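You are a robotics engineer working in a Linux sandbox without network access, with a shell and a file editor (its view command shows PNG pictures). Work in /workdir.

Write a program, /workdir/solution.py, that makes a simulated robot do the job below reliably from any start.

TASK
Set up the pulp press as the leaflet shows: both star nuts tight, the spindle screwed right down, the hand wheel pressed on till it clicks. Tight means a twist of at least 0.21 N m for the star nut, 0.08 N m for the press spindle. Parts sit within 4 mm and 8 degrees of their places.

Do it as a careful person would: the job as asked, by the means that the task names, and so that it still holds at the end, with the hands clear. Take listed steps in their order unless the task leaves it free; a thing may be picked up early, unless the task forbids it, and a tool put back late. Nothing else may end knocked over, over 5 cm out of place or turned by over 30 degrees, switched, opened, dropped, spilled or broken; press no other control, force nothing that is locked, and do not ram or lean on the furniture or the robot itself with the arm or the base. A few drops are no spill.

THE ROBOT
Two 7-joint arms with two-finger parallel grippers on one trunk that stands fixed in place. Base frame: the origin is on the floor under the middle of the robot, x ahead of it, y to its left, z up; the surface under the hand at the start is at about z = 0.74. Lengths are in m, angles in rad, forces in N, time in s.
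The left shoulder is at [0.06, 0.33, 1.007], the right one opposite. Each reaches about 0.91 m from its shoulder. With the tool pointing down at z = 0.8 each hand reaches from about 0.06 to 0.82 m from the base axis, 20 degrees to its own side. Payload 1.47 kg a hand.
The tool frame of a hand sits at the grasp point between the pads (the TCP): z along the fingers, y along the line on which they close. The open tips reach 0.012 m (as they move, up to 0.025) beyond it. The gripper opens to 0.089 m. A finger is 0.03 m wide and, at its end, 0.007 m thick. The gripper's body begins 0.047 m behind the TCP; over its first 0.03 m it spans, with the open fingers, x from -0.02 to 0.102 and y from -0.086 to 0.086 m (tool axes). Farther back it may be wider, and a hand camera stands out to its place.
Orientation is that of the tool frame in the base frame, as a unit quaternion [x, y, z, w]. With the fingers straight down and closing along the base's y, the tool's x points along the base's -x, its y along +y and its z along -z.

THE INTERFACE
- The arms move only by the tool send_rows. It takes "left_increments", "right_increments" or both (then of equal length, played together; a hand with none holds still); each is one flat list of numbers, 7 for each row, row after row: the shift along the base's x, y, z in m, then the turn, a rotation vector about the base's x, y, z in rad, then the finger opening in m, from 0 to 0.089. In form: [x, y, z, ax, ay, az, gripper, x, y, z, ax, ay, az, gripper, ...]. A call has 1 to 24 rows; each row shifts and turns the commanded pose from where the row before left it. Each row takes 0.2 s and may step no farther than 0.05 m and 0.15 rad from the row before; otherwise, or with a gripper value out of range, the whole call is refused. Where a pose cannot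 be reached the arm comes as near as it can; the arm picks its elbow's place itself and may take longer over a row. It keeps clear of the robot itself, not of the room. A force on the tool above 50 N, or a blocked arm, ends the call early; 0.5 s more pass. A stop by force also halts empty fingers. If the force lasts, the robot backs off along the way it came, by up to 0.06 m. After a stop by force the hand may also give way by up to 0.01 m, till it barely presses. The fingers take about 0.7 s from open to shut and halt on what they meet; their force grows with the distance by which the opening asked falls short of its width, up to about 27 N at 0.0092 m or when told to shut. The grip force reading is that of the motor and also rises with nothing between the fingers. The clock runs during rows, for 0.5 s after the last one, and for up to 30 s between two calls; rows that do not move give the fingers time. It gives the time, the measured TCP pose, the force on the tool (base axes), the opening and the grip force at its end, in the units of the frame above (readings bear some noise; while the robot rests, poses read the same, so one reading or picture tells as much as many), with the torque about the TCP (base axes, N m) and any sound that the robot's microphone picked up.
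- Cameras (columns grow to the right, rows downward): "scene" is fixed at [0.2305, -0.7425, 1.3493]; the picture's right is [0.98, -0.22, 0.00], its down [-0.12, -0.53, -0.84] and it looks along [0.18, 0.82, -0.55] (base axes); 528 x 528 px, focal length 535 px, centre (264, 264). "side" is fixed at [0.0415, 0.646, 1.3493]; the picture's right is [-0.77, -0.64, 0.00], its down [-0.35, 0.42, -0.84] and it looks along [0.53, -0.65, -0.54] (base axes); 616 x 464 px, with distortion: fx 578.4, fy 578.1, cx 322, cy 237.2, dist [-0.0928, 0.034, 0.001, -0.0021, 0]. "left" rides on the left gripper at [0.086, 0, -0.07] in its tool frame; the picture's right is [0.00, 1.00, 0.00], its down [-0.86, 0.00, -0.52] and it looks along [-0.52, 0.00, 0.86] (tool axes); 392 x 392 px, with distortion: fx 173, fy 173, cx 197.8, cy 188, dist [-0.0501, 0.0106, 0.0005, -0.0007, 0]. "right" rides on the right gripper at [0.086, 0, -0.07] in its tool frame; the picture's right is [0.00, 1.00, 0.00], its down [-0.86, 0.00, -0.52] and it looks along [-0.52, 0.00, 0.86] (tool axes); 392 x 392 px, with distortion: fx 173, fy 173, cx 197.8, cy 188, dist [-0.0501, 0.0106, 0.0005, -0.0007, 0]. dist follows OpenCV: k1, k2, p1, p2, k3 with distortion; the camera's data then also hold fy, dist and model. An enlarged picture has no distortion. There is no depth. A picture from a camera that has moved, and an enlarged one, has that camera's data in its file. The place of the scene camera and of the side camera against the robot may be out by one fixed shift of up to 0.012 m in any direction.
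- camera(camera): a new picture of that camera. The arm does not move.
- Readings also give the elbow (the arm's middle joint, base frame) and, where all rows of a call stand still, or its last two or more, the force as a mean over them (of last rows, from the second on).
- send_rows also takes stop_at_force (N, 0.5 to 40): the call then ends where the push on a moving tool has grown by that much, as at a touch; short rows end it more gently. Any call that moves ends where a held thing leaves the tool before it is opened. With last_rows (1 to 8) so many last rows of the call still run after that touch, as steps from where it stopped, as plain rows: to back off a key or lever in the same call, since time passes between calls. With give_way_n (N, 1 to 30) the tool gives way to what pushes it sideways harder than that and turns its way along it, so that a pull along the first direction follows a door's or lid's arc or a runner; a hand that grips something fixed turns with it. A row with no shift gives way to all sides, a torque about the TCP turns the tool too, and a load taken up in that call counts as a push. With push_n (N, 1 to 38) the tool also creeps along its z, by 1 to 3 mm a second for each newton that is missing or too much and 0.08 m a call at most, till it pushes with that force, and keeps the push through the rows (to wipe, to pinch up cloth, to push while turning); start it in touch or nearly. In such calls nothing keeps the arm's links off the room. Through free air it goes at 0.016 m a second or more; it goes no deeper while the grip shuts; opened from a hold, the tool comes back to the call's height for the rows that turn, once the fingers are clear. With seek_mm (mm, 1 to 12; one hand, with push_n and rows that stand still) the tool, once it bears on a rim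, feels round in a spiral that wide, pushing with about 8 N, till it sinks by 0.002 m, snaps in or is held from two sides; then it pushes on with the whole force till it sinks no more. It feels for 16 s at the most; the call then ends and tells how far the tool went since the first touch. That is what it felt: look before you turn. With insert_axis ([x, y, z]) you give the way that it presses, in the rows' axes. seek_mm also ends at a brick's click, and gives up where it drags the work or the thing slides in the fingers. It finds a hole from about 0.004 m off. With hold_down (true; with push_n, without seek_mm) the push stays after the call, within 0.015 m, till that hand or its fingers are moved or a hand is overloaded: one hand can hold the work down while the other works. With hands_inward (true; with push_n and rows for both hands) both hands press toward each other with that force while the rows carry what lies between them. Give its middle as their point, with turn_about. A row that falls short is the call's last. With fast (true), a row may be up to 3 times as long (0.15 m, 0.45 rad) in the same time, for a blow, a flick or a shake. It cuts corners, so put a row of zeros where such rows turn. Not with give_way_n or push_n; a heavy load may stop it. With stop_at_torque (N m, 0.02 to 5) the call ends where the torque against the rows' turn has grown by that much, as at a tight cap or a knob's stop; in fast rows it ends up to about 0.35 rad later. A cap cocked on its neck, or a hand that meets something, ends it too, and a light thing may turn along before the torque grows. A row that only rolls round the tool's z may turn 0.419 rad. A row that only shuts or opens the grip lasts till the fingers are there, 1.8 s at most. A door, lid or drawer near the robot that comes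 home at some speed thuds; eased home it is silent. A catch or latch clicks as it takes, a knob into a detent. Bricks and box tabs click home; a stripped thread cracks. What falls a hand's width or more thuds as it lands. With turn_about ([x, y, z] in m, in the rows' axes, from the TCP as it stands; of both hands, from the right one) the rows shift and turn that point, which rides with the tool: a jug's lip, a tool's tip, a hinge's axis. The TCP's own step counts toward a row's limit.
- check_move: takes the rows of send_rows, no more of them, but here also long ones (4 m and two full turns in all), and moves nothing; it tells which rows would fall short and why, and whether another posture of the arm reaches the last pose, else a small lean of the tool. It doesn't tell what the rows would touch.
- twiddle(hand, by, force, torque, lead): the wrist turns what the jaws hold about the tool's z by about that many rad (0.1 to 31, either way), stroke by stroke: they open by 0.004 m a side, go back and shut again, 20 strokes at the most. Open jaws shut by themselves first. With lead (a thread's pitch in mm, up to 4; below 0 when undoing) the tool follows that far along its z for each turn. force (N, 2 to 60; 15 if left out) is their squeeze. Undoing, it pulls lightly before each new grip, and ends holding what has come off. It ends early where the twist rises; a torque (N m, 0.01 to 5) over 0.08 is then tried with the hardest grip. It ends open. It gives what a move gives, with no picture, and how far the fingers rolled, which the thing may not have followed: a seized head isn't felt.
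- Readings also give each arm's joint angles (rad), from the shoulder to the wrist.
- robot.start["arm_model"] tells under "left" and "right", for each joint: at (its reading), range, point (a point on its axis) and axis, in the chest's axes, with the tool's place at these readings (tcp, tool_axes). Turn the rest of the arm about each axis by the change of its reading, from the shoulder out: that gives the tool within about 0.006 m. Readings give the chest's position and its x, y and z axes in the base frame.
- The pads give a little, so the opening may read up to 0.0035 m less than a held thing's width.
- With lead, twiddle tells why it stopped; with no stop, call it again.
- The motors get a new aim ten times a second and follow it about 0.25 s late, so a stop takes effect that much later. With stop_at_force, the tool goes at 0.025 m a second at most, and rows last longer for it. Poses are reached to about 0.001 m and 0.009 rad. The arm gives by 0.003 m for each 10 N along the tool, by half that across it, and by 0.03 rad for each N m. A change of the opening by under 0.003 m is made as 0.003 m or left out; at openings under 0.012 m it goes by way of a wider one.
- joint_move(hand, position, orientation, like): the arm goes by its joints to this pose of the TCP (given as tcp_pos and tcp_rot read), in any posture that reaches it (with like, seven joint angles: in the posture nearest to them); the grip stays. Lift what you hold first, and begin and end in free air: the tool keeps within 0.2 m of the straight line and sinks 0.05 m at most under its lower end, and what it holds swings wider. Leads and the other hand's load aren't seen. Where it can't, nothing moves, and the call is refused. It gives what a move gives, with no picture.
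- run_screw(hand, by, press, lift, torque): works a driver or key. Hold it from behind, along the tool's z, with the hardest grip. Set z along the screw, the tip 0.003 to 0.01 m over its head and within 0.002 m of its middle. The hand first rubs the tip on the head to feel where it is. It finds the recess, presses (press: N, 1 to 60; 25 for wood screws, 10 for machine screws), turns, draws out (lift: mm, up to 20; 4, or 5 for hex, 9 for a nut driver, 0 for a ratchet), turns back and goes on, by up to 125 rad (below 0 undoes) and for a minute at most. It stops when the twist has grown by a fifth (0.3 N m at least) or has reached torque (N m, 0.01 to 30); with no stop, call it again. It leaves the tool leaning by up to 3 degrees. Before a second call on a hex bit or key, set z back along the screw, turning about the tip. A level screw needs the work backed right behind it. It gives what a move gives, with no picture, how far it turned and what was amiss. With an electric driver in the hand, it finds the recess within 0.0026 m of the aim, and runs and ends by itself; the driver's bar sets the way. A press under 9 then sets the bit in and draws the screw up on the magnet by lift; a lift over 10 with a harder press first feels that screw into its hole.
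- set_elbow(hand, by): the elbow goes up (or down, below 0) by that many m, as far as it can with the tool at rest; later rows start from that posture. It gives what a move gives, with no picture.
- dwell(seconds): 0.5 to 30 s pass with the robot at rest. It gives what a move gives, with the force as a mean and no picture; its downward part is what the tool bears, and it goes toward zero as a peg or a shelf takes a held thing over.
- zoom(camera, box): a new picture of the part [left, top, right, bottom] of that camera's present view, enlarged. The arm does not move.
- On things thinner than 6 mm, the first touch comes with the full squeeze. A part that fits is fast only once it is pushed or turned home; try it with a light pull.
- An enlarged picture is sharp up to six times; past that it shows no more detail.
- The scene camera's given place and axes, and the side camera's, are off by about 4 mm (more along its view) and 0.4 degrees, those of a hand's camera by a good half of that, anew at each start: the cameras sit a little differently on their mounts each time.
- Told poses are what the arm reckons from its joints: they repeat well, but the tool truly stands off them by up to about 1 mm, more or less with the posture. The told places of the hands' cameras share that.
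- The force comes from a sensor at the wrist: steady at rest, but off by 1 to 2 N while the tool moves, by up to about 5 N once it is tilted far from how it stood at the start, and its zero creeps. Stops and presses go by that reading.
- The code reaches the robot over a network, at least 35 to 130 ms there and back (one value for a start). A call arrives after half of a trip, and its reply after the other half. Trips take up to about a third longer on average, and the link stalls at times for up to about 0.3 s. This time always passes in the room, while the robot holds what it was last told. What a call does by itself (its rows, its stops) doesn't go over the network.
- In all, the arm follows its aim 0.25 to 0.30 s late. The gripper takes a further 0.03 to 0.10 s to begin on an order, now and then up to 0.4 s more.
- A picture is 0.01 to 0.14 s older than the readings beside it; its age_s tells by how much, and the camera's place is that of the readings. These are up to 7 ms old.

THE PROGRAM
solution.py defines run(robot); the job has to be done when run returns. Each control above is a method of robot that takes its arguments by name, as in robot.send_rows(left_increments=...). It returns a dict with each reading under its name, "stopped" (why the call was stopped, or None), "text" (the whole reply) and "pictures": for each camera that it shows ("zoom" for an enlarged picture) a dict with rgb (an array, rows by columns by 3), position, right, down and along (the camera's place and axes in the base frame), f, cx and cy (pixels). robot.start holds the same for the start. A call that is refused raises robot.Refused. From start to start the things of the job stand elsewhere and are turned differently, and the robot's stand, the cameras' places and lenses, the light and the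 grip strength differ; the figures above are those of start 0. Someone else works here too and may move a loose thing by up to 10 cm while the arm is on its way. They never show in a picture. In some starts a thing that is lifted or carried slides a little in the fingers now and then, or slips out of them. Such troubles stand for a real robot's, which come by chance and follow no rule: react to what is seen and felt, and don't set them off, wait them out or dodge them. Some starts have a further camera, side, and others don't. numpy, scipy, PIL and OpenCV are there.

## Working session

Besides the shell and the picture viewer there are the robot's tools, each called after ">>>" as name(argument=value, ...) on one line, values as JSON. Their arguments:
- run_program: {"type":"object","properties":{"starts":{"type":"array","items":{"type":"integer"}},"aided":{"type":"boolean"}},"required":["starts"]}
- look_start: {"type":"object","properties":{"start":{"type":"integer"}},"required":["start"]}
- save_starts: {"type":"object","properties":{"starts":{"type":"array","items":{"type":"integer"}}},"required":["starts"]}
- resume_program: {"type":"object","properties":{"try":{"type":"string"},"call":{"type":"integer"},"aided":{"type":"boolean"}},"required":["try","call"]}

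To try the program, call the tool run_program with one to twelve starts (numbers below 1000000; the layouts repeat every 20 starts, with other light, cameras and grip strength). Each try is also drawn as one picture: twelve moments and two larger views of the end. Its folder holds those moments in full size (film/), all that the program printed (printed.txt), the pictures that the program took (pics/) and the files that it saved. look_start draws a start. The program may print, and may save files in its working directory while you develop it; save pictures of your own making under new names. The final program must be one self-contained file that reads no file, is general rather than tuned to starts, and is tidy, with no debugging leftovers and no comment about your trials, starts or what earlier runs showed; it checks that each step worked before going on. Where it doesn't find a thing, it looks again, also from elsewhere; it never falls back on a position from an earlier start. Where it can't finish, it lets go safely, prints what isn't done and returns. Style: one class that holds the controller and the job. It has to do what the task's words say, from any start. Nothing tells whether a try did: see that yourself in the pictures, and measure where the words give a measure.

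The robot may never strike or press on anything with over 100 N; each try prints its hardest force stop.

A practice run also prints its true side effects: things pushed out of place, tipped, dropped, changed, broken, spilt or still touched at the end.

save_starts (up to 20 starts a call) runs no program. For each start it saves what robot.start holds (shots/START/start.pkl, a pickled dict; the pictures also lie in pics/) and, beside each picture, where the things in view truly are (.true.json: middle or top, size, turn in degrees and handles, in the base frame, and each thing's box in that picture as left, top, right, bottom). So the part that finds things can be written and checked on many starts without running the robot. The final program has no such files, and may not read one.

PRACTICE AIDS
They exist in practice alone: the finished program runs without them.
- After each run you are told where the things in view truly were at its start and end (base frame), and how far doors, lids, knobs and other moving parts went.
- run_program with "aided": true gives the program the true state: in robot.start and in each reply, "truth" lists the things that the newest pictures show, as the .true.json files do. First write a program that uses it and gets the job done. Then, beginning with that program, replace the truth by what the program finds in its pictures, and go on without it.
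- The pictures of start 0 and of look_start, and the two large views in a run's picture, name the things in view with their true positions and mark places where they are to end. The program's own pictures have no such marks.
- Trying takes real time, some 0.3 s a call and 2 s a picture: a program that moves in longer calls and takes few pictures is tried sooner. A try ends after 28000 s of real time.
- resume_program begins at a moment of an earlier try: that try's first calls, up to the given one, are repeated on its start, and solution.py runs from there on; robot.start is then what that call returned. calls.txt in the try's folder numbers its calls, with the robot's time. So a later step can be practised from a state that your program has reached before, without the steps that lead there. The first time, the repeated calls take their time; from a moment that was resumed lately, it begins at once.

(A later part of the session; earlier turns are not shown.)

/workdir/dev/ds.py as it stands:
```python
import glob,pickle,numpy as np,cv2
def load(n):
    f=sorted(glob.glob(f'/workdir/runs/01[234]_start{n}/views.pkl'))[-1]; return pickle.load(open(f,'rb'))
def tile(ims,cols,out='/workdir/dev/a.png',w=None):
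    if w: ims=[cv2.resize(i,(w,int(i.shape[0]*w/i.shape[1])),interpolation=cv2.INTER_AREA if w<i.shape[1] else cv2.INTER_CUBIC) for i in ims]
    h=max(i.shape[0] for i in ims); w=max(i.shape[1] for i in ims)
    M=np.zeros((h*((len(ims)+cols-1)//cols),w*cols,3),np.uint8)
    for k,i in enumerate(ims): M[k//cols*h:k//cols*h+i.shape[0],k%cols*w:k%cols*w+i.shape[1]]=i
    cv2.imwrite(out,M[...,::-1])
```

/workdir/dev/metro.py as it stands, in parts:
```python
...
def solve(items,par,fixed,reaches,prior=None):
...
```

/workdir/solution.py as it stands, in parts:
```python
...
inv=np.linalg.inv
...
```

View /workdir/dev/a.png

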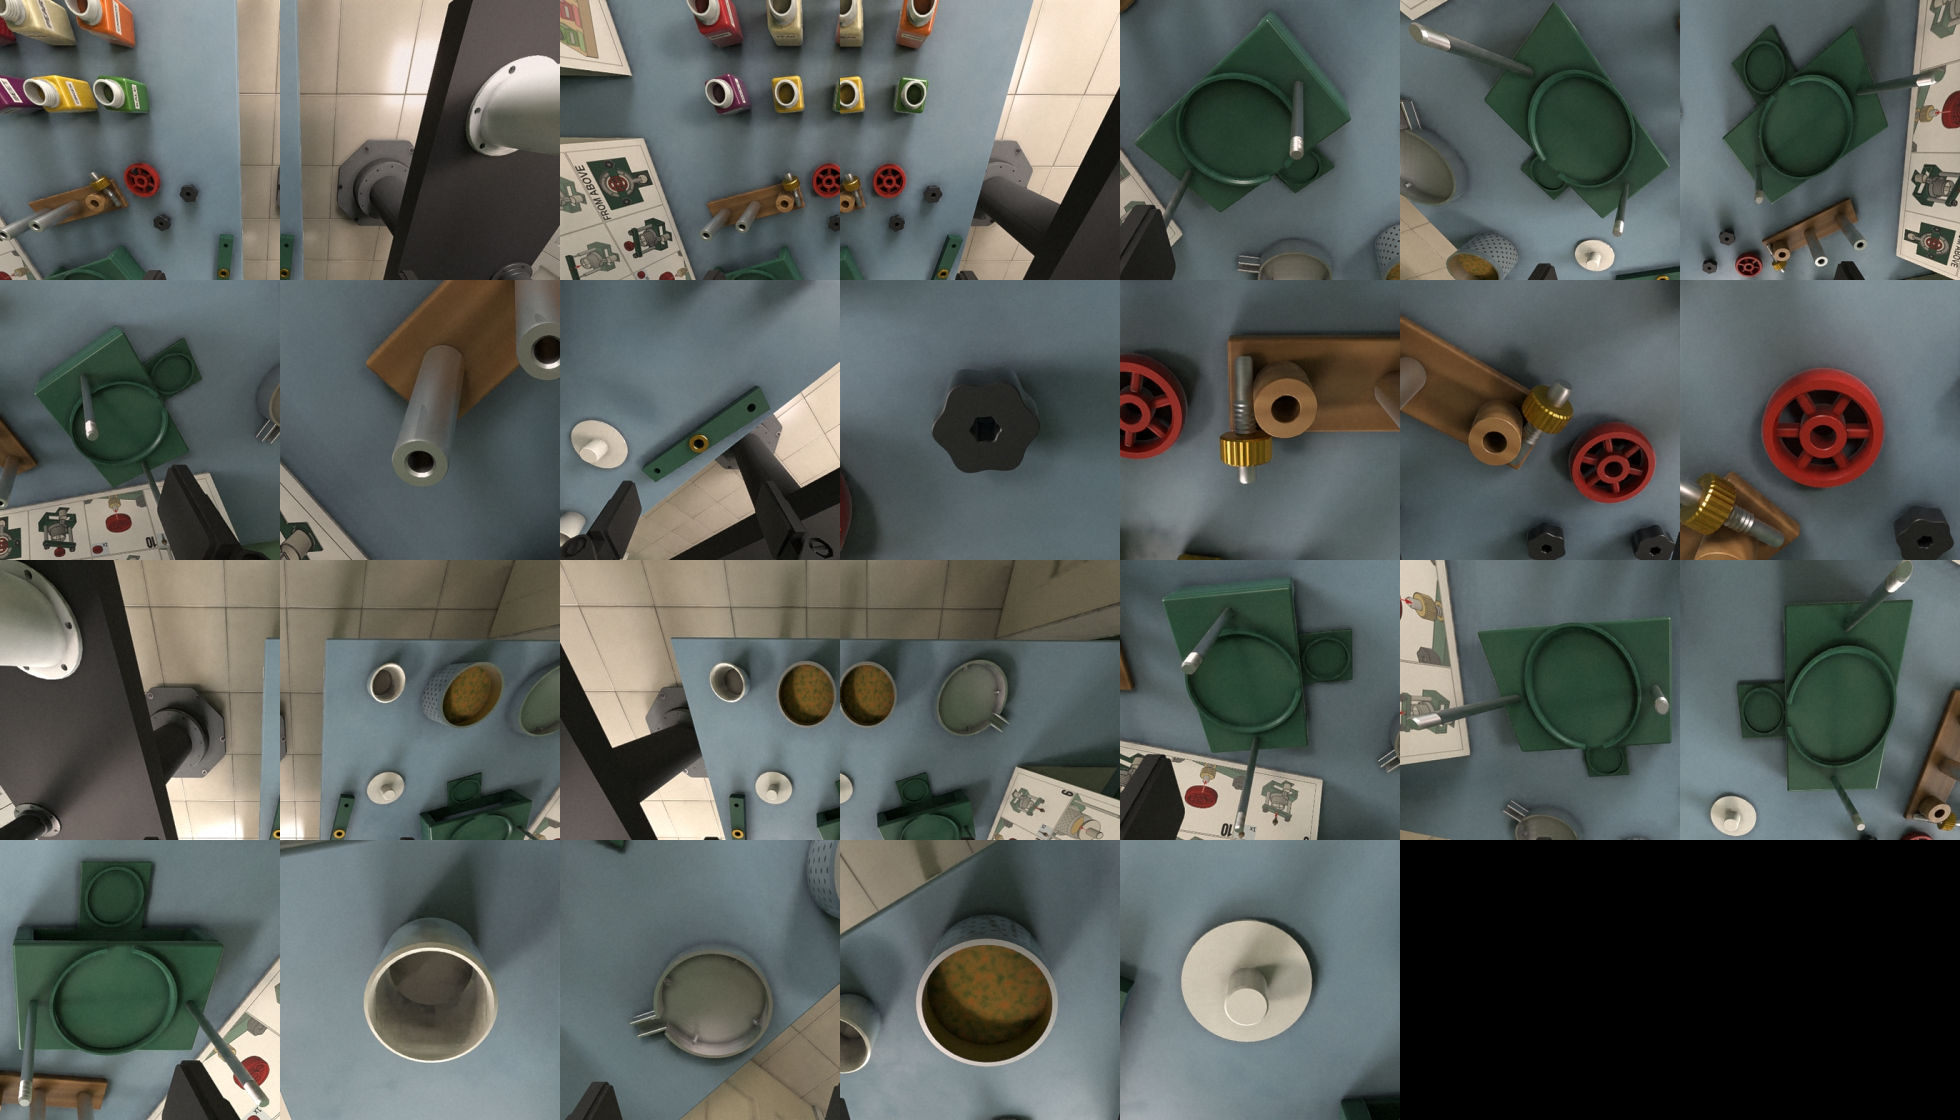

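```bash
cd /workdir
cat > src/a_shapes.py <<'E'
"""Sets up the pulp press with two arms, guided by the hand cameras and by touch.

The order is the leaflet's: cup, pan, basket, plate, two columns, beam, two star nuts,
spindle, hand wheel. Poses are 4 x 4 matrices in the base frame; lengths are in metres.
"""
from collections import namedtuple
from types import SimpleNamespace

import cv2
import numpy as np
from numpy.linalg import inv, norm
from scipy.spatial.transform import Rotation

TABLE = 0.74
HANDS = ('left', 'right')
SIDE = {'left': 1, 'right': -1}
WIDE_OPEN = 0.089
TURN = 2 * np.pi


# ---------------------------------------------------------------- poses and solids

def pose(place=(0, 0, 0), turn=(0, 0, 0)):
    matrix = np.eye(4)
    matrix[:3, :3] = Rotation.from_rotvec(turn).as_matrix()
    matrix[:3, 3] = place
    return matrix


def spin(yaw, place=(0, 0, 0)):
    return pose(place, (0, 0, yaw))


def shifted(matrix, by):
    return pose(by) @ matrix


def apply(matrix, points):
    return np.asarray(points) @ matrix[:3, :3].T + matrix[:3, 3]


def turn_between(start, end):
    return Rotation.from_matrix(end[..., :3, :3] @ np.swapaxes(start[..., :3, :3], -1, -2)).as_rotvec()


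def yaw_of(matrix):
    return np.arctan2(-matrix[..., 0, 1], matrix[..., 1, 1])


def lean_of(matrix):
    return np.arccos(np.clip(abs(matrix[2, 2]), 0, 1))


def wrapped(angle, period=TURN):
    return (angle + period / 2) % period - period / 2


def grid(*axes):
    return np.stack(np.meshgrid(*axes, indexing='ij'), -1).reshape(-1, len(axes))


DOWN = pose(turn=(0, np.pi, 0))
Solid = namedtuple('Solid', 'middle half round')


def drum(radius, low, high, x=0.0, y=0.0):
    return Solid(np.array([x, y, (low + high) / 2]), np.array([radius, radius, (high - low) / 2]), True)


def block(*limits):
    ends = np.sort(np.reshape(limits, (3, 2)), axis=1)
    return Solid(ends.mean(1), (ends[:, 1] - ends[:, 0]) / 2, False)


def skin(solid, spacing=0.005):
    """Points all over the surface of a solid."""
    spacing = max(spacing, solid.half.max() / 20)
    points = grid(*[np.linspace(-h, h, int(2 * h / spacing) + 2) for h in solid.half])
    points = points[(np.abs(points) > solid.half - 1e-9).any(1)]
    if solid.round:
        flat = points[:, :2]
        flat *= np.abs(flat).max(1, keepdims=True) / (norm(flat, axis=1, keepdims=True) + 1e-12)
    return points + solid.middle


def hidden(points, eye, solids):
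    """Which points a solid hides from the eye."""
    covered = np.zeros(len(points), bool)
    ray = eye - points + 1e-9
    for solid in solids:
        start, half = points - solid.middle, solid.half - 0.0003
        ends = np.sort([(-half - start) / ray, (half - start) / ray], axis=0)
        enter, leave = np.maximum(ends[0].max(1), 0), np.minimum(ends[1].min(1), 1)
        hit = enter < leave
        if solid.round:
            nearest = -(start * ray)[:, :2].sum(1) / (ray * ray)[:, :2].sum(1)
            nearest = np.minimum(np.maximum(nearest, enter), leave)
            hit &= norm((start + nearest[:, None] * ray)[:, :2], axis=1) < half[0]
        covered |= hit
    return covered


def tip_of(opening):
    """How far the finger tips reach beyond the TCP."""
    return np.sqrt(0.055 ** 2 - (opening / 2 - 0.009) ** 2) - 0.030


def gripper(opening):
    """The gripper's solids in the tool frame, the two pads first."""
    tip, gap = tip_of(opening), opening / 2
    fingers = [block(-wide, wide, side * (gap + inner), side * (gap + outer), tip - back, tip - front)
               for wide, inner, outer, front, back in ((0.015, 0, 0.007, 0, 0.040),
                                                       (0.015, 0.007, 0.015, 0.011, 0.045),
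                                                       (0.018, 0.004, 0.028, 0.040, 0.060))
               for side in (1, -1)]
    knuckle = max(gap + 0.041, 0.066)
    return fingers + [block(-0.020, 0.020, -knuckle, knuckle, -0.105, -0.040),
                      block(-0.038, 0.038, -0.052, 0.052, -0.170, -0.062),
                      block(0.065, 0.105, -0.018, 0.018, -0.095, -0.047),
                      block(0.030, 0.085, -0.010, 0.010, -0.140, -0.080),
                      block(-0.066, -0.030, -0.022, 0.022, -0.135, -0.080),
                      block(-0.055, 0.055, -0.055, 0.055, -0.300, -0.150)]


# ---------------------------------------------------------------- what the things look like
# An edge is an array of (point, direction) pairs in the thing's own frame.

def curve(points):
    steps = np.diff(points, axis=0)
    return np.stack([points[:-1] + steps / 2, steps / norm(steps, axis=1, keepdims=True)], 1)


def ring(radius, z, x=0.0, y=0.0, lobe=0.0):
    count = 48 if lobe else int(np.clip(radius * 2000, 12, 48))
    angle = np.linspace(0, TURN, count + 1)
    reach = radius / np.cos(np.pi / count) + lobe * np.cos(6 * angle)
    return curve(np.column_stack([x + reach * np.cos(angle), y + reach * np.sin(angle), z + 0 * angle]))


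def line(start, end):
    length = norm(np.subtract(end, start))
    return curve(np.linspace(start, end, int(np.clip(length / 0.003, 3, 16)) + 1))


def frame(x0, x1, y0, y1, z):
    corners = [(x0, y0, z), (x1, y0, z), (x1, y1, z), (x0, y1, z)]
    return np.concatenate([line(corners[i - 1], corners[i]) for i in range(4)])


def dots(radius, z, x=0.0, y=0.0):
    angle = np.arange(8) * TURN / 8 + 0.2
    return np.column_stack([x + radius * np.cos(angle), y + radius * np.sin(angle), z + 0 * angle])


def shape(solids, edges, colours, period=0.0, rests=(np.eye(4),), flanks=()):
    """period: the turn after which it looks the same, 0 if round. rests: its poses on the table.
    flanks: drums whose sides show as edges. colours: points by colour, the first at its heart."""
    return SimpleNamespace(solids=solids, edges=np.concatenate(edges), period=period, rests=rests,
                           flanks=flanks, skin=np.concatenate([skin(solid) for solid in solids]),
                           colours=[(name, np.array(points, float)) for name, points in colours])


def lying(height, slope=0.0):
    return pose((0, 0, height), (np.pi / 2 + slope, 0, 0))


ROD = 0.073
ROD_TOP = 0.168
CUP_SEAT = -0.0857
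SPINDLE = [drum(0.0138, -0.006, 0.006), drum(0.006, 0.006, 0.020),
           drum(0.0058, -0.022, -0.006), drum(0.0045, -0.046, -0.022)]
COLUMN = [drum(0.0094, 0, 0.086)]
SHAPES = {
    'stand': shape(
        [block(-0.09, 0.09, -0.058, 0.058, 0, 0.0488), block(-0.031, 0.031, -0.116, -0.058, 0, 0.005),
         drum(0.004, 0.05, ROD_TOP, ROD), drum(0.004, 0.05, ROD_TOP, -ROD)],
        [frame(-0.0895, 0.0895, -0.0576, 0.0576, 0.0488), ring(0.0574, 0.058), ring(0.0548, 0.058),
         frame(-0.0306, 0.0306, -0.1154, -0.05, 0.005), ring(0.0239, 0.01, 0, CUP_SEAT),
         ring(0.003, ROD_TOP, ROD), ring(0.003, ROD_TOP, -ROD)],
        [('green', dots(0.03, 0.05)), ('green', grid([-0.08, 0.08], [-0.048, -0.02, 0.02, 0.048], [0.05])),
         ('green', dots(0.018, 0.006, 0, CUP_SEAT))],
        TURN, flanks=[drum(0.004, 0.11, 0.165, ROD), drum(0.004, 0.11, 0.165, -ROD)]),
    'cup': shape(
        [drum(0.0232, 0, 0.04)], [ring(0.024, 0.04), ring(0.0222, 0.04)],
        [('plain', dots(0.012, 0.04)), ('white', dots(0.0231, 0.04))]),
    'pan': shape(
        [drum(0.052, 0, 0.024), block(-0.01, 0.01, -0.082, -0.05, 0.002, 0.008)],
        [ring(0.052, 0.024), ring(0.0487, 0.024), line((-0.009, -0.056, 0.012), (-0.009, -0.082, 0.012)),
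         line((0.009, -0.056, 0.012), (0.009, -0.082, 0.012)), line((-0.009, -0.082, 0.008), (0.009, -0.082, 0.008))],
        [('plain', dots(0.025, 0.024)), ('plain', grid([-0.003, 0.003], [-0.066, -0.076], [0.009]))], TURN),
    'basket': shape(
        [drum(0.04, 0, 0.06)], [ring(0.04, 0.06), ring(0.037, 0.06)],
        [('pulp', dots(0.015, 0.06)), ('plain', dots(0.0385, 0.06))]),
    'plate': shape(
        [drum(0.036, 0, 0.004), drum(0.011, 0.004, 0.03)], [ring(0.036, 0.0035), ring(0.0102, 0.03)],
        [('white', dots(0.005, 0.03)), ('white', dots(0.028, 0.004))], flanks=[drum(0.011, 0.006, 0.028)]),
    'column': shape(
        COLUMN, [ring(0.0094, 0.086), ring(0.0055, 0.086), ring(0.0094, 0)],
        [('plain', dots(0.0075, 0.086)), ('dark', dots(0.002, 0.086))],
        rests=[pose((0, 0, 0.01))], flanks=COLUMN),
    'beam': shape(
        [block(-0.09, 0.09, -0.014, 0.014, 0, 0.016), drum(0.012, 0.016, 0.019)],
        [frame(-0.09, 0.09, -0.014, 0.014, 0.016), ring(0.0119, 0.0185), ring(0.0066, 0.019),
         ring(0.0046, 0.016, ROD), ring(0.0046, 0.016, -ROD)],
        [('gold', dots(0.0093, 0.019)),
         ('green', grid([-0.084, -0.055, -0.025, 0.025, 0.055, 0.084], [-0.008, 0.008], [0.016]))], np.pi),
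    'nut': shape(
        [drum(0.0147, 0, 0.018)],
        [ring(0.0145, 0.0175, lobe=0.001), ring(0.0145, 0.0005, lobe=0.001), ring(0.0042, 0.018)],
        [('dark', dots(0.009, 0.018))], TURN / 6),
    'spindle': shape(
        SPINDLE, [ring(0.0135, 0.006), ring(0.0135, -0.006), ring(0.0048, 0.02), ring(0.0035, -0.046)],
        [('gold', np.vstack([dots(0.0138, 0), dots(0.01, 0.006)]))], TURN,
        [pose((0, 0, 0.056)), lying(0.0145, -0.2), lying(0.0145, 0.05), lying(0.024, -0.2)], SPINDLE),
    'wheel': shape(
        [drum(0.0285, 0, 0.015)], [ring(radius, 0.015) for radius in (0.0062, 0.011, 0.0235, 0.0276)],
        [('red', dots(0.0086, 0.015)), ('red', dots(0.0255, 0.015))]),
    'peg board': shape(
        [block(-0.026, 0.026, -0.088, 0.088, 0, 0.01), drum(0.015, 0.01, 0.04, 0, -0.06),
         drum(0.004, 0.01, 0.032), drum(0.004, 0.01, 0.032, 0, 0.06)],
        [frame(-0.026, 0.026, -0.088, 0.088, 0.0095), ring(0.015, 0.04, 0, -0.06), ring(0.0067, 0.04, 0, -0.06)],
        [('wood', grid([-0.019, 0.019], [-0.02, 0.02], [0.01])),
         ('wood', grid([-0.019, 0.019], [-0.08, -0.04, 0.04, 0.08], [0.01]))], TURN),
    'bottle': shape(
        [drum(0.024, 0, 0.062), drum(0.014, 0.062, 0.08)], [ring(0.0125, 0.08), ring(0.0098, 0.08)],
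        [('white', dots(0.0112, 0.08))]),
    'leaflet': shape(
        [block(0, 0.297, -0.23, 0.23, -0.004, 0)], [frame(0, 0.297, -0.21, 0.21, 0)],
        [('paper', grid([0.005], np.linspace(-0.04, 0.04, 4), [0])),
         ('paper', grid([0.005], np.linspace(-0.2, 0.2, 10), [0])),
         ('paper', grid([0.04, 0.08, 0.12], [-0.205, 0.205], [0])),
         ('table', grid([-0.005], np.linspace(-0.2, 0.2, 10), [0.012]))],
        TURN, [pose((0, 0, 0.002), (0, -1.08, 0))]),
}

# Colours as log(red / green), log(blue / green) and log brightness, each less the table's,
# and how far each of these may stray.
COLOURS = {
    'table': ((0, 0, 0), (0.1, 0.07, 0.6)),
    'green': ((-0.3, -0.4, -0.6), (0.2, 0.12, 0.5)),
    'plain': ((0.25, -0.2, 0), (0.13, 0.12, 0.6)),
    'white': ((0.28, -0.2, 0.4), (0.1, 0.1, 0.35)),
    'paper': ((0.28, -0.22, 0.35), (0.1, 0.1, 0.4)),
    'dark': ((0.2, -0.12, -1.0), (0.15, 0.15, 0.45)),
    'gold': ((0.5, -1.2, -0.3), (0.2, 0.5, 0.6)),
    'pulp': ((0.5, -1.0, -0.5), (0.2, 0.4, 0.6)),
    'wood': ((0.65, -0.65, -0.2), (0.15, 0.2, 0.5)),
    'red': ((1.3, -0.2, -0.6), (0.35, 0.2, 0.5)),
}


class Setback(Exception):
    """A step did not go as it should."""


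def thing(kind, place, quality=1.0):
    return SimpleNamespace(kind=kind, shape=SHAPES[kind], pose=place, quality=quality)


E
cat > src/b_vision.py <<'E'
    # ------------------------------------------------------------ seeing

    def make_view(self, hand, rgb, camera, focal, centre, tool, opening):
        """A picture with its geometry, and a coarse copy with colours and edge directions."""
        image = np.log(cv2.GaussianBlur(rgb.astype(np.float32), (0, 0), 0.7) + 12)
        lens = np.array([[focal, 0, centre[0]], [0, focal, centre[1]], [0, 0, 1]])
        scale = min(1.0, 900 * (camera[2, 3] - TABLE - 0.03) / focal)
        small = cv2.resize(image, None, fx=scale, fy=scale, interpolation=cv2.INTER_AREA)
        along_u, along_v = (cv2.Sobel(small, cv2.CV_32F, *order) / 8 for order in ((1, 0), (0, 1)))
        strength = np.sqrt((along_u ** 2 + along_v ** 2).sum(2))
        angle = np.arctan2(2 * (along_u * along_v).sum(2), (along_u ** 2 - along_v ** 2).sum(2))
        strength = strength ** 2 / (strength ** 2 + 0.05 ** 2)
        ridges = [cv2.blur(cv2.dilate(strength * np.maximum(-np.cos(angle - step * TURN / 12), 0) ** 2,
                                      np.ones((3, 3))), (3, 3)) for step in range(12)]
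        return SimpleNamespace(hand=hand, image=image, camera=camera, lens=lens, tool=tool, opening=opening,
                               scale=scale, ridges=np.stack(ridges), tints={},
                               colour=np.dstack([small[..., 0] - small[..., 1], small[..., 2] - small[..., 1],
                                                 small.mean(2)]))

    def eye(self, view, error=None):
        """The camera's pose, corrected by what calibration has found."""
        error = self.camera_error[view.hand] if error is None else error
        return view.camera @ pose(error[:3], error[3:])

    def project(self, view, points, error=None):
        image = apply(inv(self.eye(view, error)), points) @ view.lens.T
        return image[..., :2] / np.maximum(image[..., 2:], 1e-3)

    def coarse_pixels(self, view, points):
        """Rows and columns in the coarse copy, and which of them lie in the picture."""
        pixels = self.project(view, points) * view.scale
        last = np.array(view.colour.shape[1::-1]) - 1
        column, row = np.moveaxis(np.clip(pixels, 0, last).astype(int), -1, 0)
        return row, column, ((pixels >= 0) & (pixels <= last)).all(-1)

    def tint(self, view, name):
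        """How well each pixel of the coarse copy agrees with a colour."""
        if name not in view.tints:
            middle, spread = COLOURS[name]
            stray = (view.colour - self.table_colour[view.hand] - middle) / spread
            view.tints[name] = 1 / (1 + ((stray ** 2).sum(2) / 4) ** 2)
        return view.tints[name]

    def learn_table_colour(self, hand, views):
        patch = grid(np.arange(0.4, 0.62, 0.005), np.arange(-0.3, 0.3, 0.005), [TABLE])
        samples = []
        for view in views:
            row, column, inside = self.coarse_pixels(view, patch)
            samples.append(view.colour[row[inside], column[inside]])
        samples = np.concatenate(samples)
        blue = samples[:, 1] - samples[:, 0]
        self.table_colour[hand] = np.median(samples[(blue > np.median(blue)) & (samples[:, 1] > 0)], axis=0)

    @staticmethod
    def outline(form, eye):
        """The edges of a shape that show from an eye point given in its frame."""
        edges = [form.edges]
        for flank in form.flanks:
            towards, radius, half = (eye - flank.middle)[:2], flank.half[0], flank.half[2]
            if norm(towards) > 2 * radius:
                for side in (-1, 1):
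                    angle = np.arctan2(towards[1], towards[0]) + side * np.arccos(radius / norm(towards))
                    middle = flank.middle + radius * np.array([np.cos(angle), np.sin(angle), 0])
                    edges.append(line(middle - (0, 0, half), middle + (0, 0, half)))
        edges = np.concatenate(edges)
        return edges[~hidden(edges[:, 0], eye, form.solids)]

    def match(self, form, poses, views, heart_only=False):
        """How well the shape agrees with the pictures at each of many poses, from 0 to 1."""
        above = apply(inv(poses[0]), poses[0, :3, 3] + (0, 0, 0.5))
        edges = self.outline(form, above)
        edges = edges[::len(edges) // 60 + 1]
        turns, places = np.swapaxes(poses[:, :3, :3], 1, 2), poses[:, None, :3, 3]
        groups = form.colours[:1] if heart_only else form.colours
        total, seen = np.zeros((2, len(groups) + 1, len(poses)))
        for view in views:
            near = np.flatnonzero(self.coarse_pixels(view, places[:, 0])[2])
            for index, (name, points) in enumerate(groups):
                points = points[~hidden(points, above, form.solids)]
                row, column, inside = self.coarse_pixels(view, points @ turns[near] + places[near])
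                total[index, near] += (self.tint(view, name)[row, column] * inside).mean(1)
                seen[index, near] += inside.mean(1)
            if not heart_only:
                points = edges[:, 0] @ turns[near] + places[near]
                row, column, inside = self.coarse_pixels(view, points)
                way = self.project(view, points + 1e-3 * edges[:, 1] @ turns[near]) - self.project(view, points)
                step = np.round(np.arctan2(way[..., 1], way[..., 0]) * 12 / np.pi).astype(int) % 12
                total[-1, near] += (view.ridges[step, row, column] * inside).mean(1)
                seen[-1, near] += inside.mean(1)
        scores = total / np.maximum(seen, 0.8)
        return scores[0] if heart_only else scores[-1] * (0.1 + 0.9 * scores[:-1].mean(0))

    def trace(self, view, form, place, reach, error, screens):
        """Looks across each edge of a shape for the nearest edge in the picture."""
        eye = self.eye(view, error)[:3, 3]
        edges = self.outline(form, apply(inv(place), eye))
        points = apply(place, edges[:, 0])
        pixels = self.project(view, points, error)
        way = self.project(view, apply(place, edges[:, 0] + 1e-4 * edges[:, 1]), error) - pixels
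        way /= norm(way, axis=1, keepdims=True) + 1e-12
        size = np.median(apply(inv(self.eye(view, error)), points)[:, 2]) / view.lens[0, 0]
        reach = np.clip(reach / abs(size), 2, 30)
        keep = ((pixels > 3) & (pixels < np.array(view.image.shape[1::-1]) - 3)).all(1)
        for where, solids in [(view.tool, gripper(view.opening))] + screens:
            keep &= ~hidden(apply(inv(where), points), apply(inv(where), eye), solids)
        if keep.sum() < 8:
            return None
        pixels, way = pixels[keep], way[keep]
        across = way[:, ::-1] * (1, -1)
        steps = np.arange(-reach - 1.5, reach + 1.6, 0.5)
        profile = 0
        for aside in (-1.5, 0, 1.5):
            spots = (pixels + aside * way - 0.5)[:, None] + across[:, None] * steps[:, None]
            profile += cv2.remap(view.image, spots.astype(np.float32), None, cv2.INTER_CUBIC,
                                 borderMode=cv2.BORDER_REPLICATE) / 3
        slope = norm(profile[:, 2:] - profile[:, :-2], axis=2)
        before, middle, after = slope[:, :-2], slope[:, 1:-1], slope[:, 2:]
        peaks = np.where((middle >= before) & (middle >= after), middle, 0)
        best = np.arange(len(pixels)), (np.sqrt(peaks) * np.exp(-(steps[2:-2] / reach) ** 2)).argmax(1)
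        bend = np.minimum((before - 2 * middle + after)[best], -1e-6)
        offset = steps[2:-2][best[1]] + np.clip(0.25 * (before - after)[best] / bend, -0.5, 0.5)
        return SimpleNamespace(view=view, points=edges[keep, 0], found=pixels + across * offset[:, None],
                               across=across * size, blur=max(0.0003, 0.6 * size),
                               weight=np.clip((peaks[best] - 0.015) / 0.05, 0, 1))

    def fit(self, item, views, slack, axes=np.eye(4), reach=0.003, screens=(), calibrate=False):
        """Fits a thing's edges to the pictures. slack says how far it may be off in each of three
        shifts and three turns about the given axes. Gives the thing as seen, with the share of its
        edges that were found. With calibrate, the camera's own error is fitted as well."""
        hand, turn = views[0].hand, axes[:3, :3]
        spread = np.concatenate([slack, np.repeat((0.002, 0.004), 3) * calibrate])
        free, values = np.flatnonzero(spread), np.zeros(12)

        def placed(guess):
            moved = pose(turn=turn @ guess[3:6]) @ shifted(item.pose, -item.pose[:3, 3])
            return shifted(moved, item.pose[:3, 3] + turn @ guess[:3])

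        def misses(guess, traces):
            return np.concatenate([((self.project(t.view, apply(placed(guess), t.points),
                                                  guess[6:] if calibrate else None) - t.found) * t.across).sum(1)
                                   for t in traces])

        for window in (reach, reach, 0.6 * reach, 0.0012, 0.0008):
            traces = [self.trace(view, item.shape, placed(values), window, values[6:] if calibrate else None,
                                 list(screens)) for view in views]
            traces = [t for t in traces if t]
            if not traces:
                return thing(item.kind, item.pose, 0.0)
            miss = misses(values, traces)
            weight = np.concatenate([t.weight for t in traces])
            blur = np.concatenate([np.full(len(t.weight), t.blur) for t in traces])
            slopes = np.column_stack([(misses(values + 1e-5 * np.eye(12)[i], traces) - miss) / 1e-5 for i in free])
            step, prior = np.zeros(len(free)), 1 / spread[free] ** 2
            for _ in range(8):
                trust = weight / (1 + ((miss + slopes @ step) / np.maximum(blur, window / 4)) ** 2)
                weighted = slopes.T * trust / (3 * blur) ** 2
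                step = -np.linalg.solve(weighted @ slopes + np.diag(prior), weighted @ miss + prior * values[free])
            values[free] += step
        quality = np.mean(weight * (np.abs(miss + slopes @ step) < 1.5 * blur)) * min(1, len(miss) / 30)
        if calibrate:
            self.camera_error[hand] = values[6:]
        return thing(item.kind, placed(values), quality)

    def search(self, kind, views, low, high, rests=None, count=1):
        """The best matches for a kind of thing between two corners of the table, best first."""
        form = SHAPES[kind]
        found = []
        for rest in form.rests if rests is None else rests:
            period = form.period if lean_of(rest) > 0.5 or kind != 'spindle' else 0
            period = TURN if lean_of(rest) > 0.5 else period
            rough = np.arange(0, period, TURN / 30) if period > 2 and kind != 'pan' else [0]
            fine = np.arange(0, period or 0.01, 0.05)
            cells = grid(np.arange(low[0], high[0], 0.003), np.arange(low[1], high[1], 0.003), [TABLE])
            heart = self.match(form, self.poses_at(cells, [0], rest), views, heart_only=True)
            cells = cells[heart > 0.4 * heart.max()] if heart.max() > 0 else cells[:1]
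            cells = cells[np.argsort(-heart[heart > 0.4 * heart.max()])[:30000 // len(rough)]]
            if not len(cells):
                continue
            scores = self.match(form, self.poses_at(cells, rough, rest), views).reshape(len(cells), -1).max(1)
            for _ in range(count + 2):
                cell = cells[scores.argmax()]
                scores[norm(cells - cell, axis=1) < 0.015] = 0
                poses = self.poses_at(cell + grid(*[np.linspace(-0.003, 0.003, 5)] * 2, [0]), fine, rest)
                near = self.match(form, poses, views)
                found.append(thing(kind, poses[near.argmax()], near.max()))
        best = []
        for item in sorted(found, key=lambda other: -other.quality):
            if all(norm(item.pose[:2, 3] - other.pose[:2, 3]) > 0.02 for other in best):
                best.append(item)
        return best

    @staticmethod
    def poses_at(places, yaws, rest):
        poses = np.tile([spin(yaw) @ rest for yaw in yaws], (len(places), 1, 1, 1))
        poses[..., :3, 3] += places[:, None]
        return poses.reshape(-1, 4, 4)

E
cat > dev/vt.py <<'E'
import sys,time; sys.path.insert(0,'/workdir/dev')
from ds import *
src=open('/workdir/src/a_shapes.py').read()+'class V:\n'+open('/workdir/src/b_vision.py').read()
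exec(src)
np.set_printoptions(precision=4,suppress=True,linewidth=190)
NAME={'press stand':'stand','catch cup':'cup','spouted pan':'pan','pulp basket':'basket','pressing plate':'plate','press column':'column','press beam':'beam','star nut':'nut','press spindle':'spindle','hand wheel':'wheel','peg board':'peg board'}
def true_thing(t):
    n=t['name']; k=NAME.get(n,'bottle' if 'shot bottle' in n else 'leaflet' if 'leaflet' in n else None)
    if k is None: return None
    a=np.radians(t['yaw']); P=spin(a,[*t['centre'][:2],t['foot_top_z'][0]])
    if k=='stand': P=P@pose((0,.029,0))
    if k=='pan': P=P@pose((0,.015,0))
    if k=='leaflet': P=P@pose((0,-.0965,0))@spin(np.pi/2)@SHAPES[k].rests[0]
    if k=='spindle':
        P=spin(a,t['centre'])@pose(turn=(-np.radians(t['tilt']),0,0))@pose((0,0,.013))
    return thing(k,P)
def setup(n):
    d=load(n); j=V(); j.camera_error={h:np.zeros(6) for h in HANDS}; j.table_colour={}
    vs=[]
    for v in d['views']:
        w=j.make_view(v['hand'],v['rgb'],v['cam'],v['f'],v['c'],v['tool'],v['width']); w.name=v['name']; w.rgb=v['rgb']; vs.append(w)
    for h in HANDS: j.learn_table_colour(h,[v for v in vs if v.hand==h and v.name=='survey'])
    T=[x for x in map(true_thing,d['truth']) if x]
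    return j,vs,T
def draw(j,v,items,k=2,col=(255,0,255)):
    im=cv2.resize(v.rgb,None,fx=k,fy=k,interpolation=cv2.INTER_CUBIC)
    for it in items:
        e=j.outline(it.shape,apply(inv(it.pose),j.eye(v)[:3,3]))
        for u in j.project(v,apply(it.pose,e[:,0])):
            if abs(u).max()<1e4: cv2.circle(im,(int(u[0]*k*16-8),int(u[1]*k*16-8)),16,col,-1,cv2.LINE_AA,4)
    return im
def calib(j,vs,T):
    S=[t for t in T if t.kind=='stand'][0]; out=[]
    for h in HANDS:
        o=[v for v in vs if v.hand==h and v.name=='orbit']
        out.append(j.fit(S,o,(.01,.01,0,0,0,.1),reach=0.004,calibrate=True))
    return out
E
cat > dev/t1.py <<'E'
from vt import *
for n in range(20):
    t=time.time(); j,vs,T=setup(n); t1=time.time(); S=[t for t in T if t.kind=='stand'][0]
    o=calib(j,vs,T)
    print(n,*[f"{h} {np.round(j.camera_error[h]*1000,1)} q {s.quality:.2f} d {np.round((s.pose-S.pose)[:2,3]*1000,1)} {np.degrees(wrapped(yaw_of(s.pose)-yaw_of(S.pose))):.2f} |" for h,s in zip(HANDS,o)],round(t1-t,1),round(time.time()-t1,1),np.round(j.table_colour['left'],2))
E
cd dev; python3 t1.py
```

```text
0 left [0. 0. 0. 0. 0. 0.] q 0.00 d [0. 0.] 0.00 | right [0. 0. 0. 0. 0. 0.] q 0.00 d [0. 0.] 0.00 | 0.3 0.0 [-0.19  0.05  4.81]
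1 left [0. 0. 0. 0. 0. 0.] q 0.00 d [0. 0.] 0.00 | right [0. 0. 0. 0. 0. 0.] q 0.00 d [0. 0.] 0.00 | 0.4 0.0 [-0.11  0.01  4.8 ]
2 left [0. 0. 0. 0. 0. 0.] q 0.00 d [0. 0.] 0.00 | right [0. 0. 0. 0. 0. 0.] q 0.00 d [0. 0.] 0.00 | 0.3 0.0 [nan nan nan]
3 left [0. 0. 0. 0. 0. 0.] q 0.00 d [0. 0.] 0.00 | right [0. 0. 0. 0. 0. 0.] q 0.00 d [0. 0.] 0.00 | 0.3 0.0 [-0.12  0.01  4.72]
4 left [0. 0. 0. 0. 0. 0.] q 0.00 d [0. 0.] 0.00 | right [0. 0. 0. 0. 0. 0.] q 0.00 d [0. 0.] 0.00 | 0.3 0.0 [-0.16  0.04  4.74]
5 left [0. 0. 0. 0. 0. 0.] q 0.00 d [0. 0.] 0.00 | right [0. 0. 0. 0. 0. 0.] q 0.00 d [0. 0.] 0.00 | 0.3 0.0 [-0.19  0.07  4.84]
6 left [0. 0. 0. 0. 0. 0.] q 0.00 d [0. 0.] 0.00 | right [0. 0. 0. 0. 0. 0.] q 0.00 d [0. 0.] 0.00 | 0.3 0.0 [-0.12  0.03  4.92]
7 left [0. 0. 0. 0. 0. 0.] q 0.00 d [0. 0.] 0.00 | right [0. 0. 0. 0. 0. 0.] q 0.00 d [0. 0.] 0.00 | 0.3 0.0 [-0.1   0.02  4.93]
8 left [0. 0. 0. 0. 0. 0.] q 0.00 d [0. 0.] 0.00 | right [0. 0. 0. 0. 0. 0.] q 0.00 d [0. 0.] 0.00 | 0.3 0.0 [-0.15  0.04  4.89]
9 left [0. 0. 0. 0. 0. 0.] q 0.00 d [0. 0.] 0.00 | right [0. 0. 0. 0. 0. 0.] q 0.00 d [0. 0.] 0.00 | 0.3 0.0 [-0.14  0.05  4.91]
10 left [0. 0. 0. 0. 0. 0.] q 0.00 d [0. 0.] 0.00 | right [0. 0. 0. 0. 0. 0.] q 0.00 d [0. 0.] 0.00 | 0.3 0.0 [-0.13  0.01  4.73]
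11 left [0. 0. 0. 0. 0. 0.] q 0.00 d [0. 0.] 0.00 | right [0. 0. 0. 0. 0. 0.] q 0.00 d [0. 0.] 0.00 | 0.3 0.0 [-0.18  0.06  4.52]
12 left [0. 0. 0. 0. 0. 0.] q 0.00 d [0. 0.] 0.00 | right [0. 0. 0. 0. 0. 0.] q 0.00 d [0. 0.] 0.00 | 0.3 0.0 [-0.13  0.02  4.56]
13 left [0. 0. 0. 0. 0. 0.] q 0.00 d [0. 0.] 0.00 | right [0. 0. 0. 0. 0. 0.] q 0.00 d [0. 0.] 0.00 | 0.3 0.0 [-0.18  0.03  4.96]
14 left [0. 0. 0. 0. 0. 0.] q 0.00 d [0. 0.] 0.00 | right [0. 0. 0. 0. 0. 0.] q 0.00 d [0. 0.] 0.00 | 0.3 0.0 [-0.09  0.01  4.64]
15 left [0. 0. 0. 0. 0. 0.] q 0.00 d [0. 0.] 0.00 | right [0. 0. 0. 0. 0. 0.] q 0.00 d [0. 0.] 0.00 | 0.3 0.0 [-0.14  0.01  4.69]
16 left [0. 0. 0. 0. 0. 0.] q 0.00 d [0. 0.] 0.00 | right [0. 0. 0. 0. 0. 0.] q 0.00 d [0. 0.] 0.00 | 0.3 0.0 [-0.12  0.02  4.83]
17 left [0. 0. 0. 0. 0. 0.] q 0.00 d [0. 0.] 0.00 | right [0. 0. 0. 0. 0. 0.] q 0.00 d [0. 0.] 0.00 | 0.3 0.0 [-0.15  0.03  4.84]
18 left [0. 0. 0. 0. 0. 0.] q 0.00 d [0. 0.] 0.00 | right [0. 0. 0. 0. 0. 0.] q 0.00 d [0. 0.] 0.00 | 0.3 0.0 [-0.09  0.02  4.95]
19 left [0. 0. 0. 0. 0. 0.] q 0.00 d [0. 0.] 0.00 | right [0. 0. 0. 0. 0. 0.] q 0.00 d [0. 0.] 0.00 | 0.3 0.0 [-0.15  0.03  4.86]
numpy/_core/fromnumeric.py:3860: RuntimeWarning: Mean of empty slice.
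  return _methods._mean(a, axis=axis, dtype=dtype,
numpy/_core/_methods.py:136: RuntimeWarning: invalid value encountered in divide
  ret = um.true_divide(
```

```bash
cd /workdir; sed -i 's/\[(view.tool, gripper(view.opening))\]/[(view.tool, gripper(view.opening)[:-4])]/; s/np.median(samples\[(blue > np.median(blue)) & (samples\[:, 1\] > 0)\], axis=0)/np.median(samples[blue > np.median(blue)], axis=0)/' src/b_vision.py
sed -i "s/The gripper's solids in the tool frame, the two pads first./The gripper's solids in the tool frame: the two pads first, the four behind the camera last./" src/a_shapes.py; cd dev; python3 t1.py
```

```text
0 left [-2.4 -0.7  1.1  0.7  0.1  1. ] q 0.86 d [-0.2 -0.2] 0.18 | right [ 1.6  0.6  0.7 -2.9  0.5 -0. ] q 0.85 d [1.4 0.4] 0.01 | 0.3 0.2 [-0.2   0.04  4.68]
1 left [-1.2  0.1 -0.3  2.7  0.5  0.8] q 0.78 d [ 0.9 -0.9] -0.26 | right [ 3.2  0.1  0.1 -2.2  0.7 -1. ] q 0.87 d [ 0.4 -0.3] -0.01 | 0.4 0.1 [-0.12  0.    4.65]
2 left [-0.4  2.6  0.8  1.6  1.1  0.9] q 0.85 d [0.9 0.9] -0.06 | right [-1.  -2.9 -0.8 -3.  -0.2  0.3] q 0.84 d [-0.8 -0.2] -0.18 | 0.2 0.1 [-0.11 -0.05  4.72]
3 left [ 1.2 -0.7 -5.8 -2.4  1.7  0.5] q 0.82 d [-1.1  1.1] 0.08 | right [-1.3 -0.3  0.5 -1.7 -2.7 -1. ] q 0.87 d [-0.2 -0.3] -0.12 | 0.3 0.1 [-0.13 -0.01  4.55]
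4 left [-1.4  0.1 -2.1 -1.8 -4.3 -2.3] q 0.88 d [ 0.  -0.5] -0.01 | right [-1.2 -1.3  1.6 -2.8 -1.3 -0.3] q 0.90 d [-0.8  1.7] -0.03 | 0.2 0.1 [-0.16  0.04  4.71]
5 left [-0.1 -1.8  0.  -3.8 -0.8 -0.4] q 0.84 d [-0.1  0.2] -0.08 | right [-0.1  1.1 -6.2 -0.4 -1.3 -0.6] q 0.89 d [-0.8  1.5] 0.13 | 0.2 0.1 [-0.2   0.07  4.82]
6 left [ 0.9 -0.3  1.9 -1.8  1.8  0.6] q 0.87 d [-0.1  0.1] -0.27 | right [ 0.6  3.  -0.8 -1.4 -1.3 -1.6] q 0.86 d [ 0.6 -0.6] -0.19 | 0.3 0.1 [-0.12  0.03  4.92]
7 left [-2.2  0.   4.4 -1.3  0.4  1.1] q 0.84 d [-0.2  0.7] -0.65 | right [ 0.2 -1.1  0.4 -1.9  1.9  1.1] q 0.90 d [-0.9 -0.5] -0.29 | 0.2 0.1 [-0.11  0.02  4.81]
8 left [ 1.3  0.5  2.5 -0.   2.5  1.1] q 0.82 d [-0.3  0.5] -0.36 | right [-0.8  1.1  1.8 -2.1 -0.5  0. ] q 0.88 d [-0.3 -1.2] -0.23 | 0.2 0.1 [-0.16  0.04  4.8 ]
9 left [-0.3 -1.4  2.  -1.1  1.4  1. ] q 0.84 d [-0.7  0.5] -0.12 | right [-1.8  2.1  1.8 -0.6  1.2  1.8] q 0.85 d [ 0.3 -0.1] -0.15 | 0.2 0.1 [-0.15  0.04  4.8 ]
10 left [ 1.7 -1.3 -1.8 -3.2  0.5 -0.4] q 0.85 d [-0.3 -0. ] -0.20 | right [ 1.  -0.8 -4.6 -1.5  1.7  0.4] q 0.76 d [0.2 1.6] -0.28 | 0.2 0.2 [-0.14 -0.    4.55]
11 left [ 1.5 -1.   1.  -0.7 -3.3 -2.9] q 0.87 d [0.6 0.6] 0.14 | right [ -1.8  -0.2  -0.7 -11.7   4.8   3.7] q 0.48 d [-0.7  0. ] -0.31 | 0.2 0.1 [-0.19  0.05  4.4 ]
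12 left [ 0.4  0.1  3.  -3.3 -1.3 -0.9] q 0.89 d [ 0.3 -0.2] -0.08 | right [-1.3 -1.3 -4.5 -2.6 -2.2 -1. ] q 0.75 d [ 0.7 -1.5] 0.24 | 0.2 0.1 [-0.13  0.02  4.52]
13 left [-1.6 -0.   3.1 -4.1 -2.6 -0.8] q 0.85 d [-1.  -1.8] 0.30 | right [ 1.   1.1 -3.   0.6  0.8  0.1] q 0.85 d [0.1 1.5] 0.02 | 0.2 0.1 [-0.19  0.02  4.77]
14 left [ 0.7 -1.3 -1.   2.7 -0.  -0.5] q 0.92 d [ 0.5 -0.8] 0.39 | right [-0.5  0.4 -3.  -0.7 -1.  -0.2] q 0.87 d [0.3 0.9] 0.42 | 0.2 0.1 [-0.1  -0.01  4.57]
15 left [-2.7 -0.9  2.8 -4.1 -1.7 -0. ] q 0.83 d [0.  0.3] -0.08 | right [ 0.8  1.1 -3.2 -2.7  1.5  0.5] q 0.74 d [-2.6  0.6] 0.03 | 0.2 0.1 [-0.14 -0.    4.61]
16 left [ 0.6  0.6 -0.5 -4.4  0.8  0.4] q 0.73 d [2.9 0.6] 0.50 | right [-0.8  1.4  0.4  1.  -0.5 -0.1] q 0.87 d [0.5 1.5] 0.63 | 0.2 0.1 [-0.12  0.02  4.73]
17 left [ 0.1  0.7  2.2 -4.  -1.1 -0.4] q 0.86 d [-1.2  0. ] -0.09 | right [ 0.  -0.3  0.6 -2.1 -1.  -0.2] q 0.88 d [ 0.2 -0.7] -0.16 | 0.2 0.1 [-0.15  0.02  4.82]
18 left [ 0.4  1.1 -0.9  0.1  0.2 -0.2] q 0.78 d [0.2 0.2] 0.19 | right [ 0.  -1.3 -4.  -2.1 -0.8 -0.3] q 0.80 d [1.6 0.5] -0.08 | 0.2 0.1 [-0.11  0.01  4.83]
19 left [ 1.2  1.  -4.2 -0.6  1.4  0.2] q 0.78 d [-0.4  0.5] -0.84 | right [ 0.3  1.2 -3.6 -5.5 -0.4 -0.4] q 0.83 d [-0.8  0.2] -0.31 | 0.2 0.1 [-0.15  0.02  4.84]
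```

```bash
cd /workdir; python3 - <<'E'
s=open('src/b_vision.py').read()
s=s.replace("np.repeat((0.002, 0.004), 3) * calibrate","np.array([2, 2, 4, 4, 4, 4]) * 1e-3 * calibrate")
s=s.replace("for window in (reach, reach, 0.6 * reach, 0.0012, 0.0008):","for window in np.geomspace(reach * 1.2, 0.0008, 7):")
open('src/b_vision.py','w').write(s)
s=open('dev/vt.py').read(); s=s.replace('reach=0.004,calibrate','reach=0.007,calibrate'); open('dev/vt.py','w').write(s)
E
cat > dev/t2.py <<'E'
from vt import *
import collections
R=collections.defaultdict(list); ims=[]
for n in range(20):
    j,vs,T=setup(n); o=calib(j,vs,T)
    print(n,*[f"{np.round(j.camera_error[h]*1000,1)} q {s.quality:.2f} |" for h,s in zip(HANDS,o)])
    for k in('cup','pan','basket','plate','column','beam','nut','spindle','wheel'):
        v=[x for x in vs if NAME.get(x.name)==k]
        if not v: continue
        t=min([t for t in T if t.kind==k],key=lambda t:norm((t.pose-v[0].tool)[:2,3]))
        if k=='nut': t=max([j.fit(thing(k,t.pose@spin(a)),v,(.003,.003,0,0,0,.3)) for a in(0,.35,.7)],key=lambda t:t.quality); 
        f=j.fit(t,v,(.005,.005,.005,*( (.1,.1,.1) if k=='spindle' else (0,0,.1))))
        R[k].append([*(f.pose-t.pose)[:3,3]*1000,np.degrees(norm(turn_between(t.pose,f.pose))),f.quality])
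        if n==int(sys.argv[1]): ims.append(draw(j,v[0],[f]))
    if n==int(sys.argv[1]): ims+=[draw(j,v,[o[1]]) for v in vs if v.name=='orbit' and v.hand=='right'][:3]
for k,r in R.items(): r=np.array(r); print(k,'mean',r.mean(0).round(2),'sd',r.std(0).round(2),'min q',r[:,4].min().round(2),'max',abs(r[:,:3]).max(0).round(1))
tile(ims,4,w=480)
E
cd dev; python3 t2.py 3
```

```text
0 [-2.4 -0.7  1.1  0.8  0.1  1. ] q 0.87 | [ 1.6  0.7  0.7 -2.9  0.4 -0. ] q 0.84 |
1 [-1.2  0.1 -0.3  2.7  0.4  0.8] q 0.78 | [ 3.2  0.1  0.1 -2.2  0.7 -1. ] q 0.88 |
2 [-0.4  2.6  0.8  1.7  1.1  0.9] q 0.85 | [-1.  -2.9 -0.9 -3.  -0.2  0.3] q 0.84 |
3 [ 1.2 -0.5 -5.9 -1.8  1.8  0.5] q 0.82 | [-1.3 -0.3  0.5 -1.7 -2.7 -1. ] q 0.87 |
4 [-1.4  0.1 -2.1 -1.9 -4.3 -2.3] q 0.87 | [-1.2 -1.4  1.6 -2.8 -1.3 -0.3] q 0.90 |
5 [-0.1 -1.8  0.  -3.8 -0.7 -0.4] q 0.84 | [-0.1  1.1 -6.2 -0.5 -1.3 -0.6] q 0.89 |
6 [ 0.9 -0.3  1.9 -1.8  1.8  0.6] q 0.87 | [ 0.6  3.  -0.8 -1.4 -1.3 -1.6] q 0.86 |
7 [-2.2 -0.   4.5 -1.3  0.4  1.1] q 0.84 | [ 0.2 -1.1  0.4 -1.9  1.8  1.1] q 0.90 |
8 [1.3 0.5 2.5 0.  2.4 1.1] q 0.82 | [-0.8  1.   1.8 -2.2 -0.5  0. ] q 0.88 |
9 [-0.3 -1.4  2.  -1.1  1.5  1. ] q 0.84 | [-1.8  2.   1.9 -0.7  1.1  1.8] q 0.86 |
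10 [ 1.7 -1.3 -1.8 -3.2  0.5 -0.3] q 0.85 | [ 1.  -0.7 -4.7 -1.3  1.6  0.4] q 0.76 |
11 [ 1.5 -1.   1.  -0.6 -3.3 -2.9] q 0.87 | [ -0.9   0.8   3.5 -10.7   2.5   1.7] q 0.64 |
12 [ 0.4  0.1  3.  -3.3 -1.3 -0.9] q 0.89 | [-1.3 -1.2 -4.5 -2.5 -2.2 -1. ] q 0.74 |
13 [-1.6 -0.1  3.1 -4.2 -2.5 -0.8] q 0.85 | [ 1.   1.1 -3.   0.6  0.8  0.1] q 0.85 |
14 [ 0.7 -1.3 -1.   2.7  0.  -0.5] q 0.92 | [-0.5  0.4 -3.  -0.8 -1.  -0.2] q 0.87 |
15 [-2.8 -0.7  3.  -3.2 -1.5  0.1] q 0.85 | [ 0.8  1.2 -3.2 -2.3  1.5  0.5] q 0.74 |
16 [ 0.6  0.7 -0.5 -4.4  0.9  0.4] q 0.73 | [-0.8  1.3  0.4  1.  -0.5 -0.1] q 0.87 |
17 [ 0.1  0.7  2.3 -4.  -1.1 -0.4] q 0.87 | [ 0.  -0.3  0.6 -2.1 -1.  -0.2] q 0.88 |
18 [ 0.4  1.1 -0.9  0.2  0.2 -0.1] q 0.78 | [-0.  -1.3 -4.1 -2.1 -0.7 -0.2] q 0.80 |
19 [ 1.2  0.9 -4.3 -1.   1.5  0.2] q 0.79 | [ 0.3  1.2 -3.7 -5.4 -0.4 -0.4] q 0.83 |
cup mean [-0.12 -0.29 -1.29  0.    0.7 ] sd [0.88 2.4  2.06 0.   0.1 ] min q 0.55 max [2.5 4.  3.9]
pan mean [0.1  0.05 0.66 0.82 0.92] sd [0.65 0.6  0.31 0.35 0.03] min q 0.87 max [1.5 1.5 1.3]
basket mean [ 0.14  0.09 -0.05  0.    0.98] sd [0.79 0.56 0.28 0.   0.02] min q 0.93 max [2.  1.1 0.7]
plate mean [ 0.02 -0.01  1.68  0.    0.92] sd [0.76 0.62 0.53 0.   0.03] min q 0.86 max [2.1 1.5 2.6]
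column mean [-0.42 -0.46  2.92  0.    0.75] sd [1.07 1.5  0.77 0.   0.09] min q 0.63 max [2.7 3.3 3.7]
beam mean [-0.05  0.15  0.04  0.3   0.87] sd [0.82 0.95 0.61 0.18 0.09] min q 0.66 max [2.3 1.8 2.4]
nut mean [-0.16 -0.32  2.38  0.96  0.81] sd [0.55 0.69 0.7  0.75 0.05] min q 0.69 max [1.1 1.4 4. ]
spindle mean [ 0.21 -0.18  0.51  2.86  0.51] sd [0.88 0.92 1.18 1.91 0.21] min q 0.25 max [1.6 2.  2.8]
wheel mean [ 0.12 -0.02  0.7   0.    0.93] sd [0.77 1.07 0.45 0.   0.03] min q 0.85 max [1.5 2.3 2.4]
```

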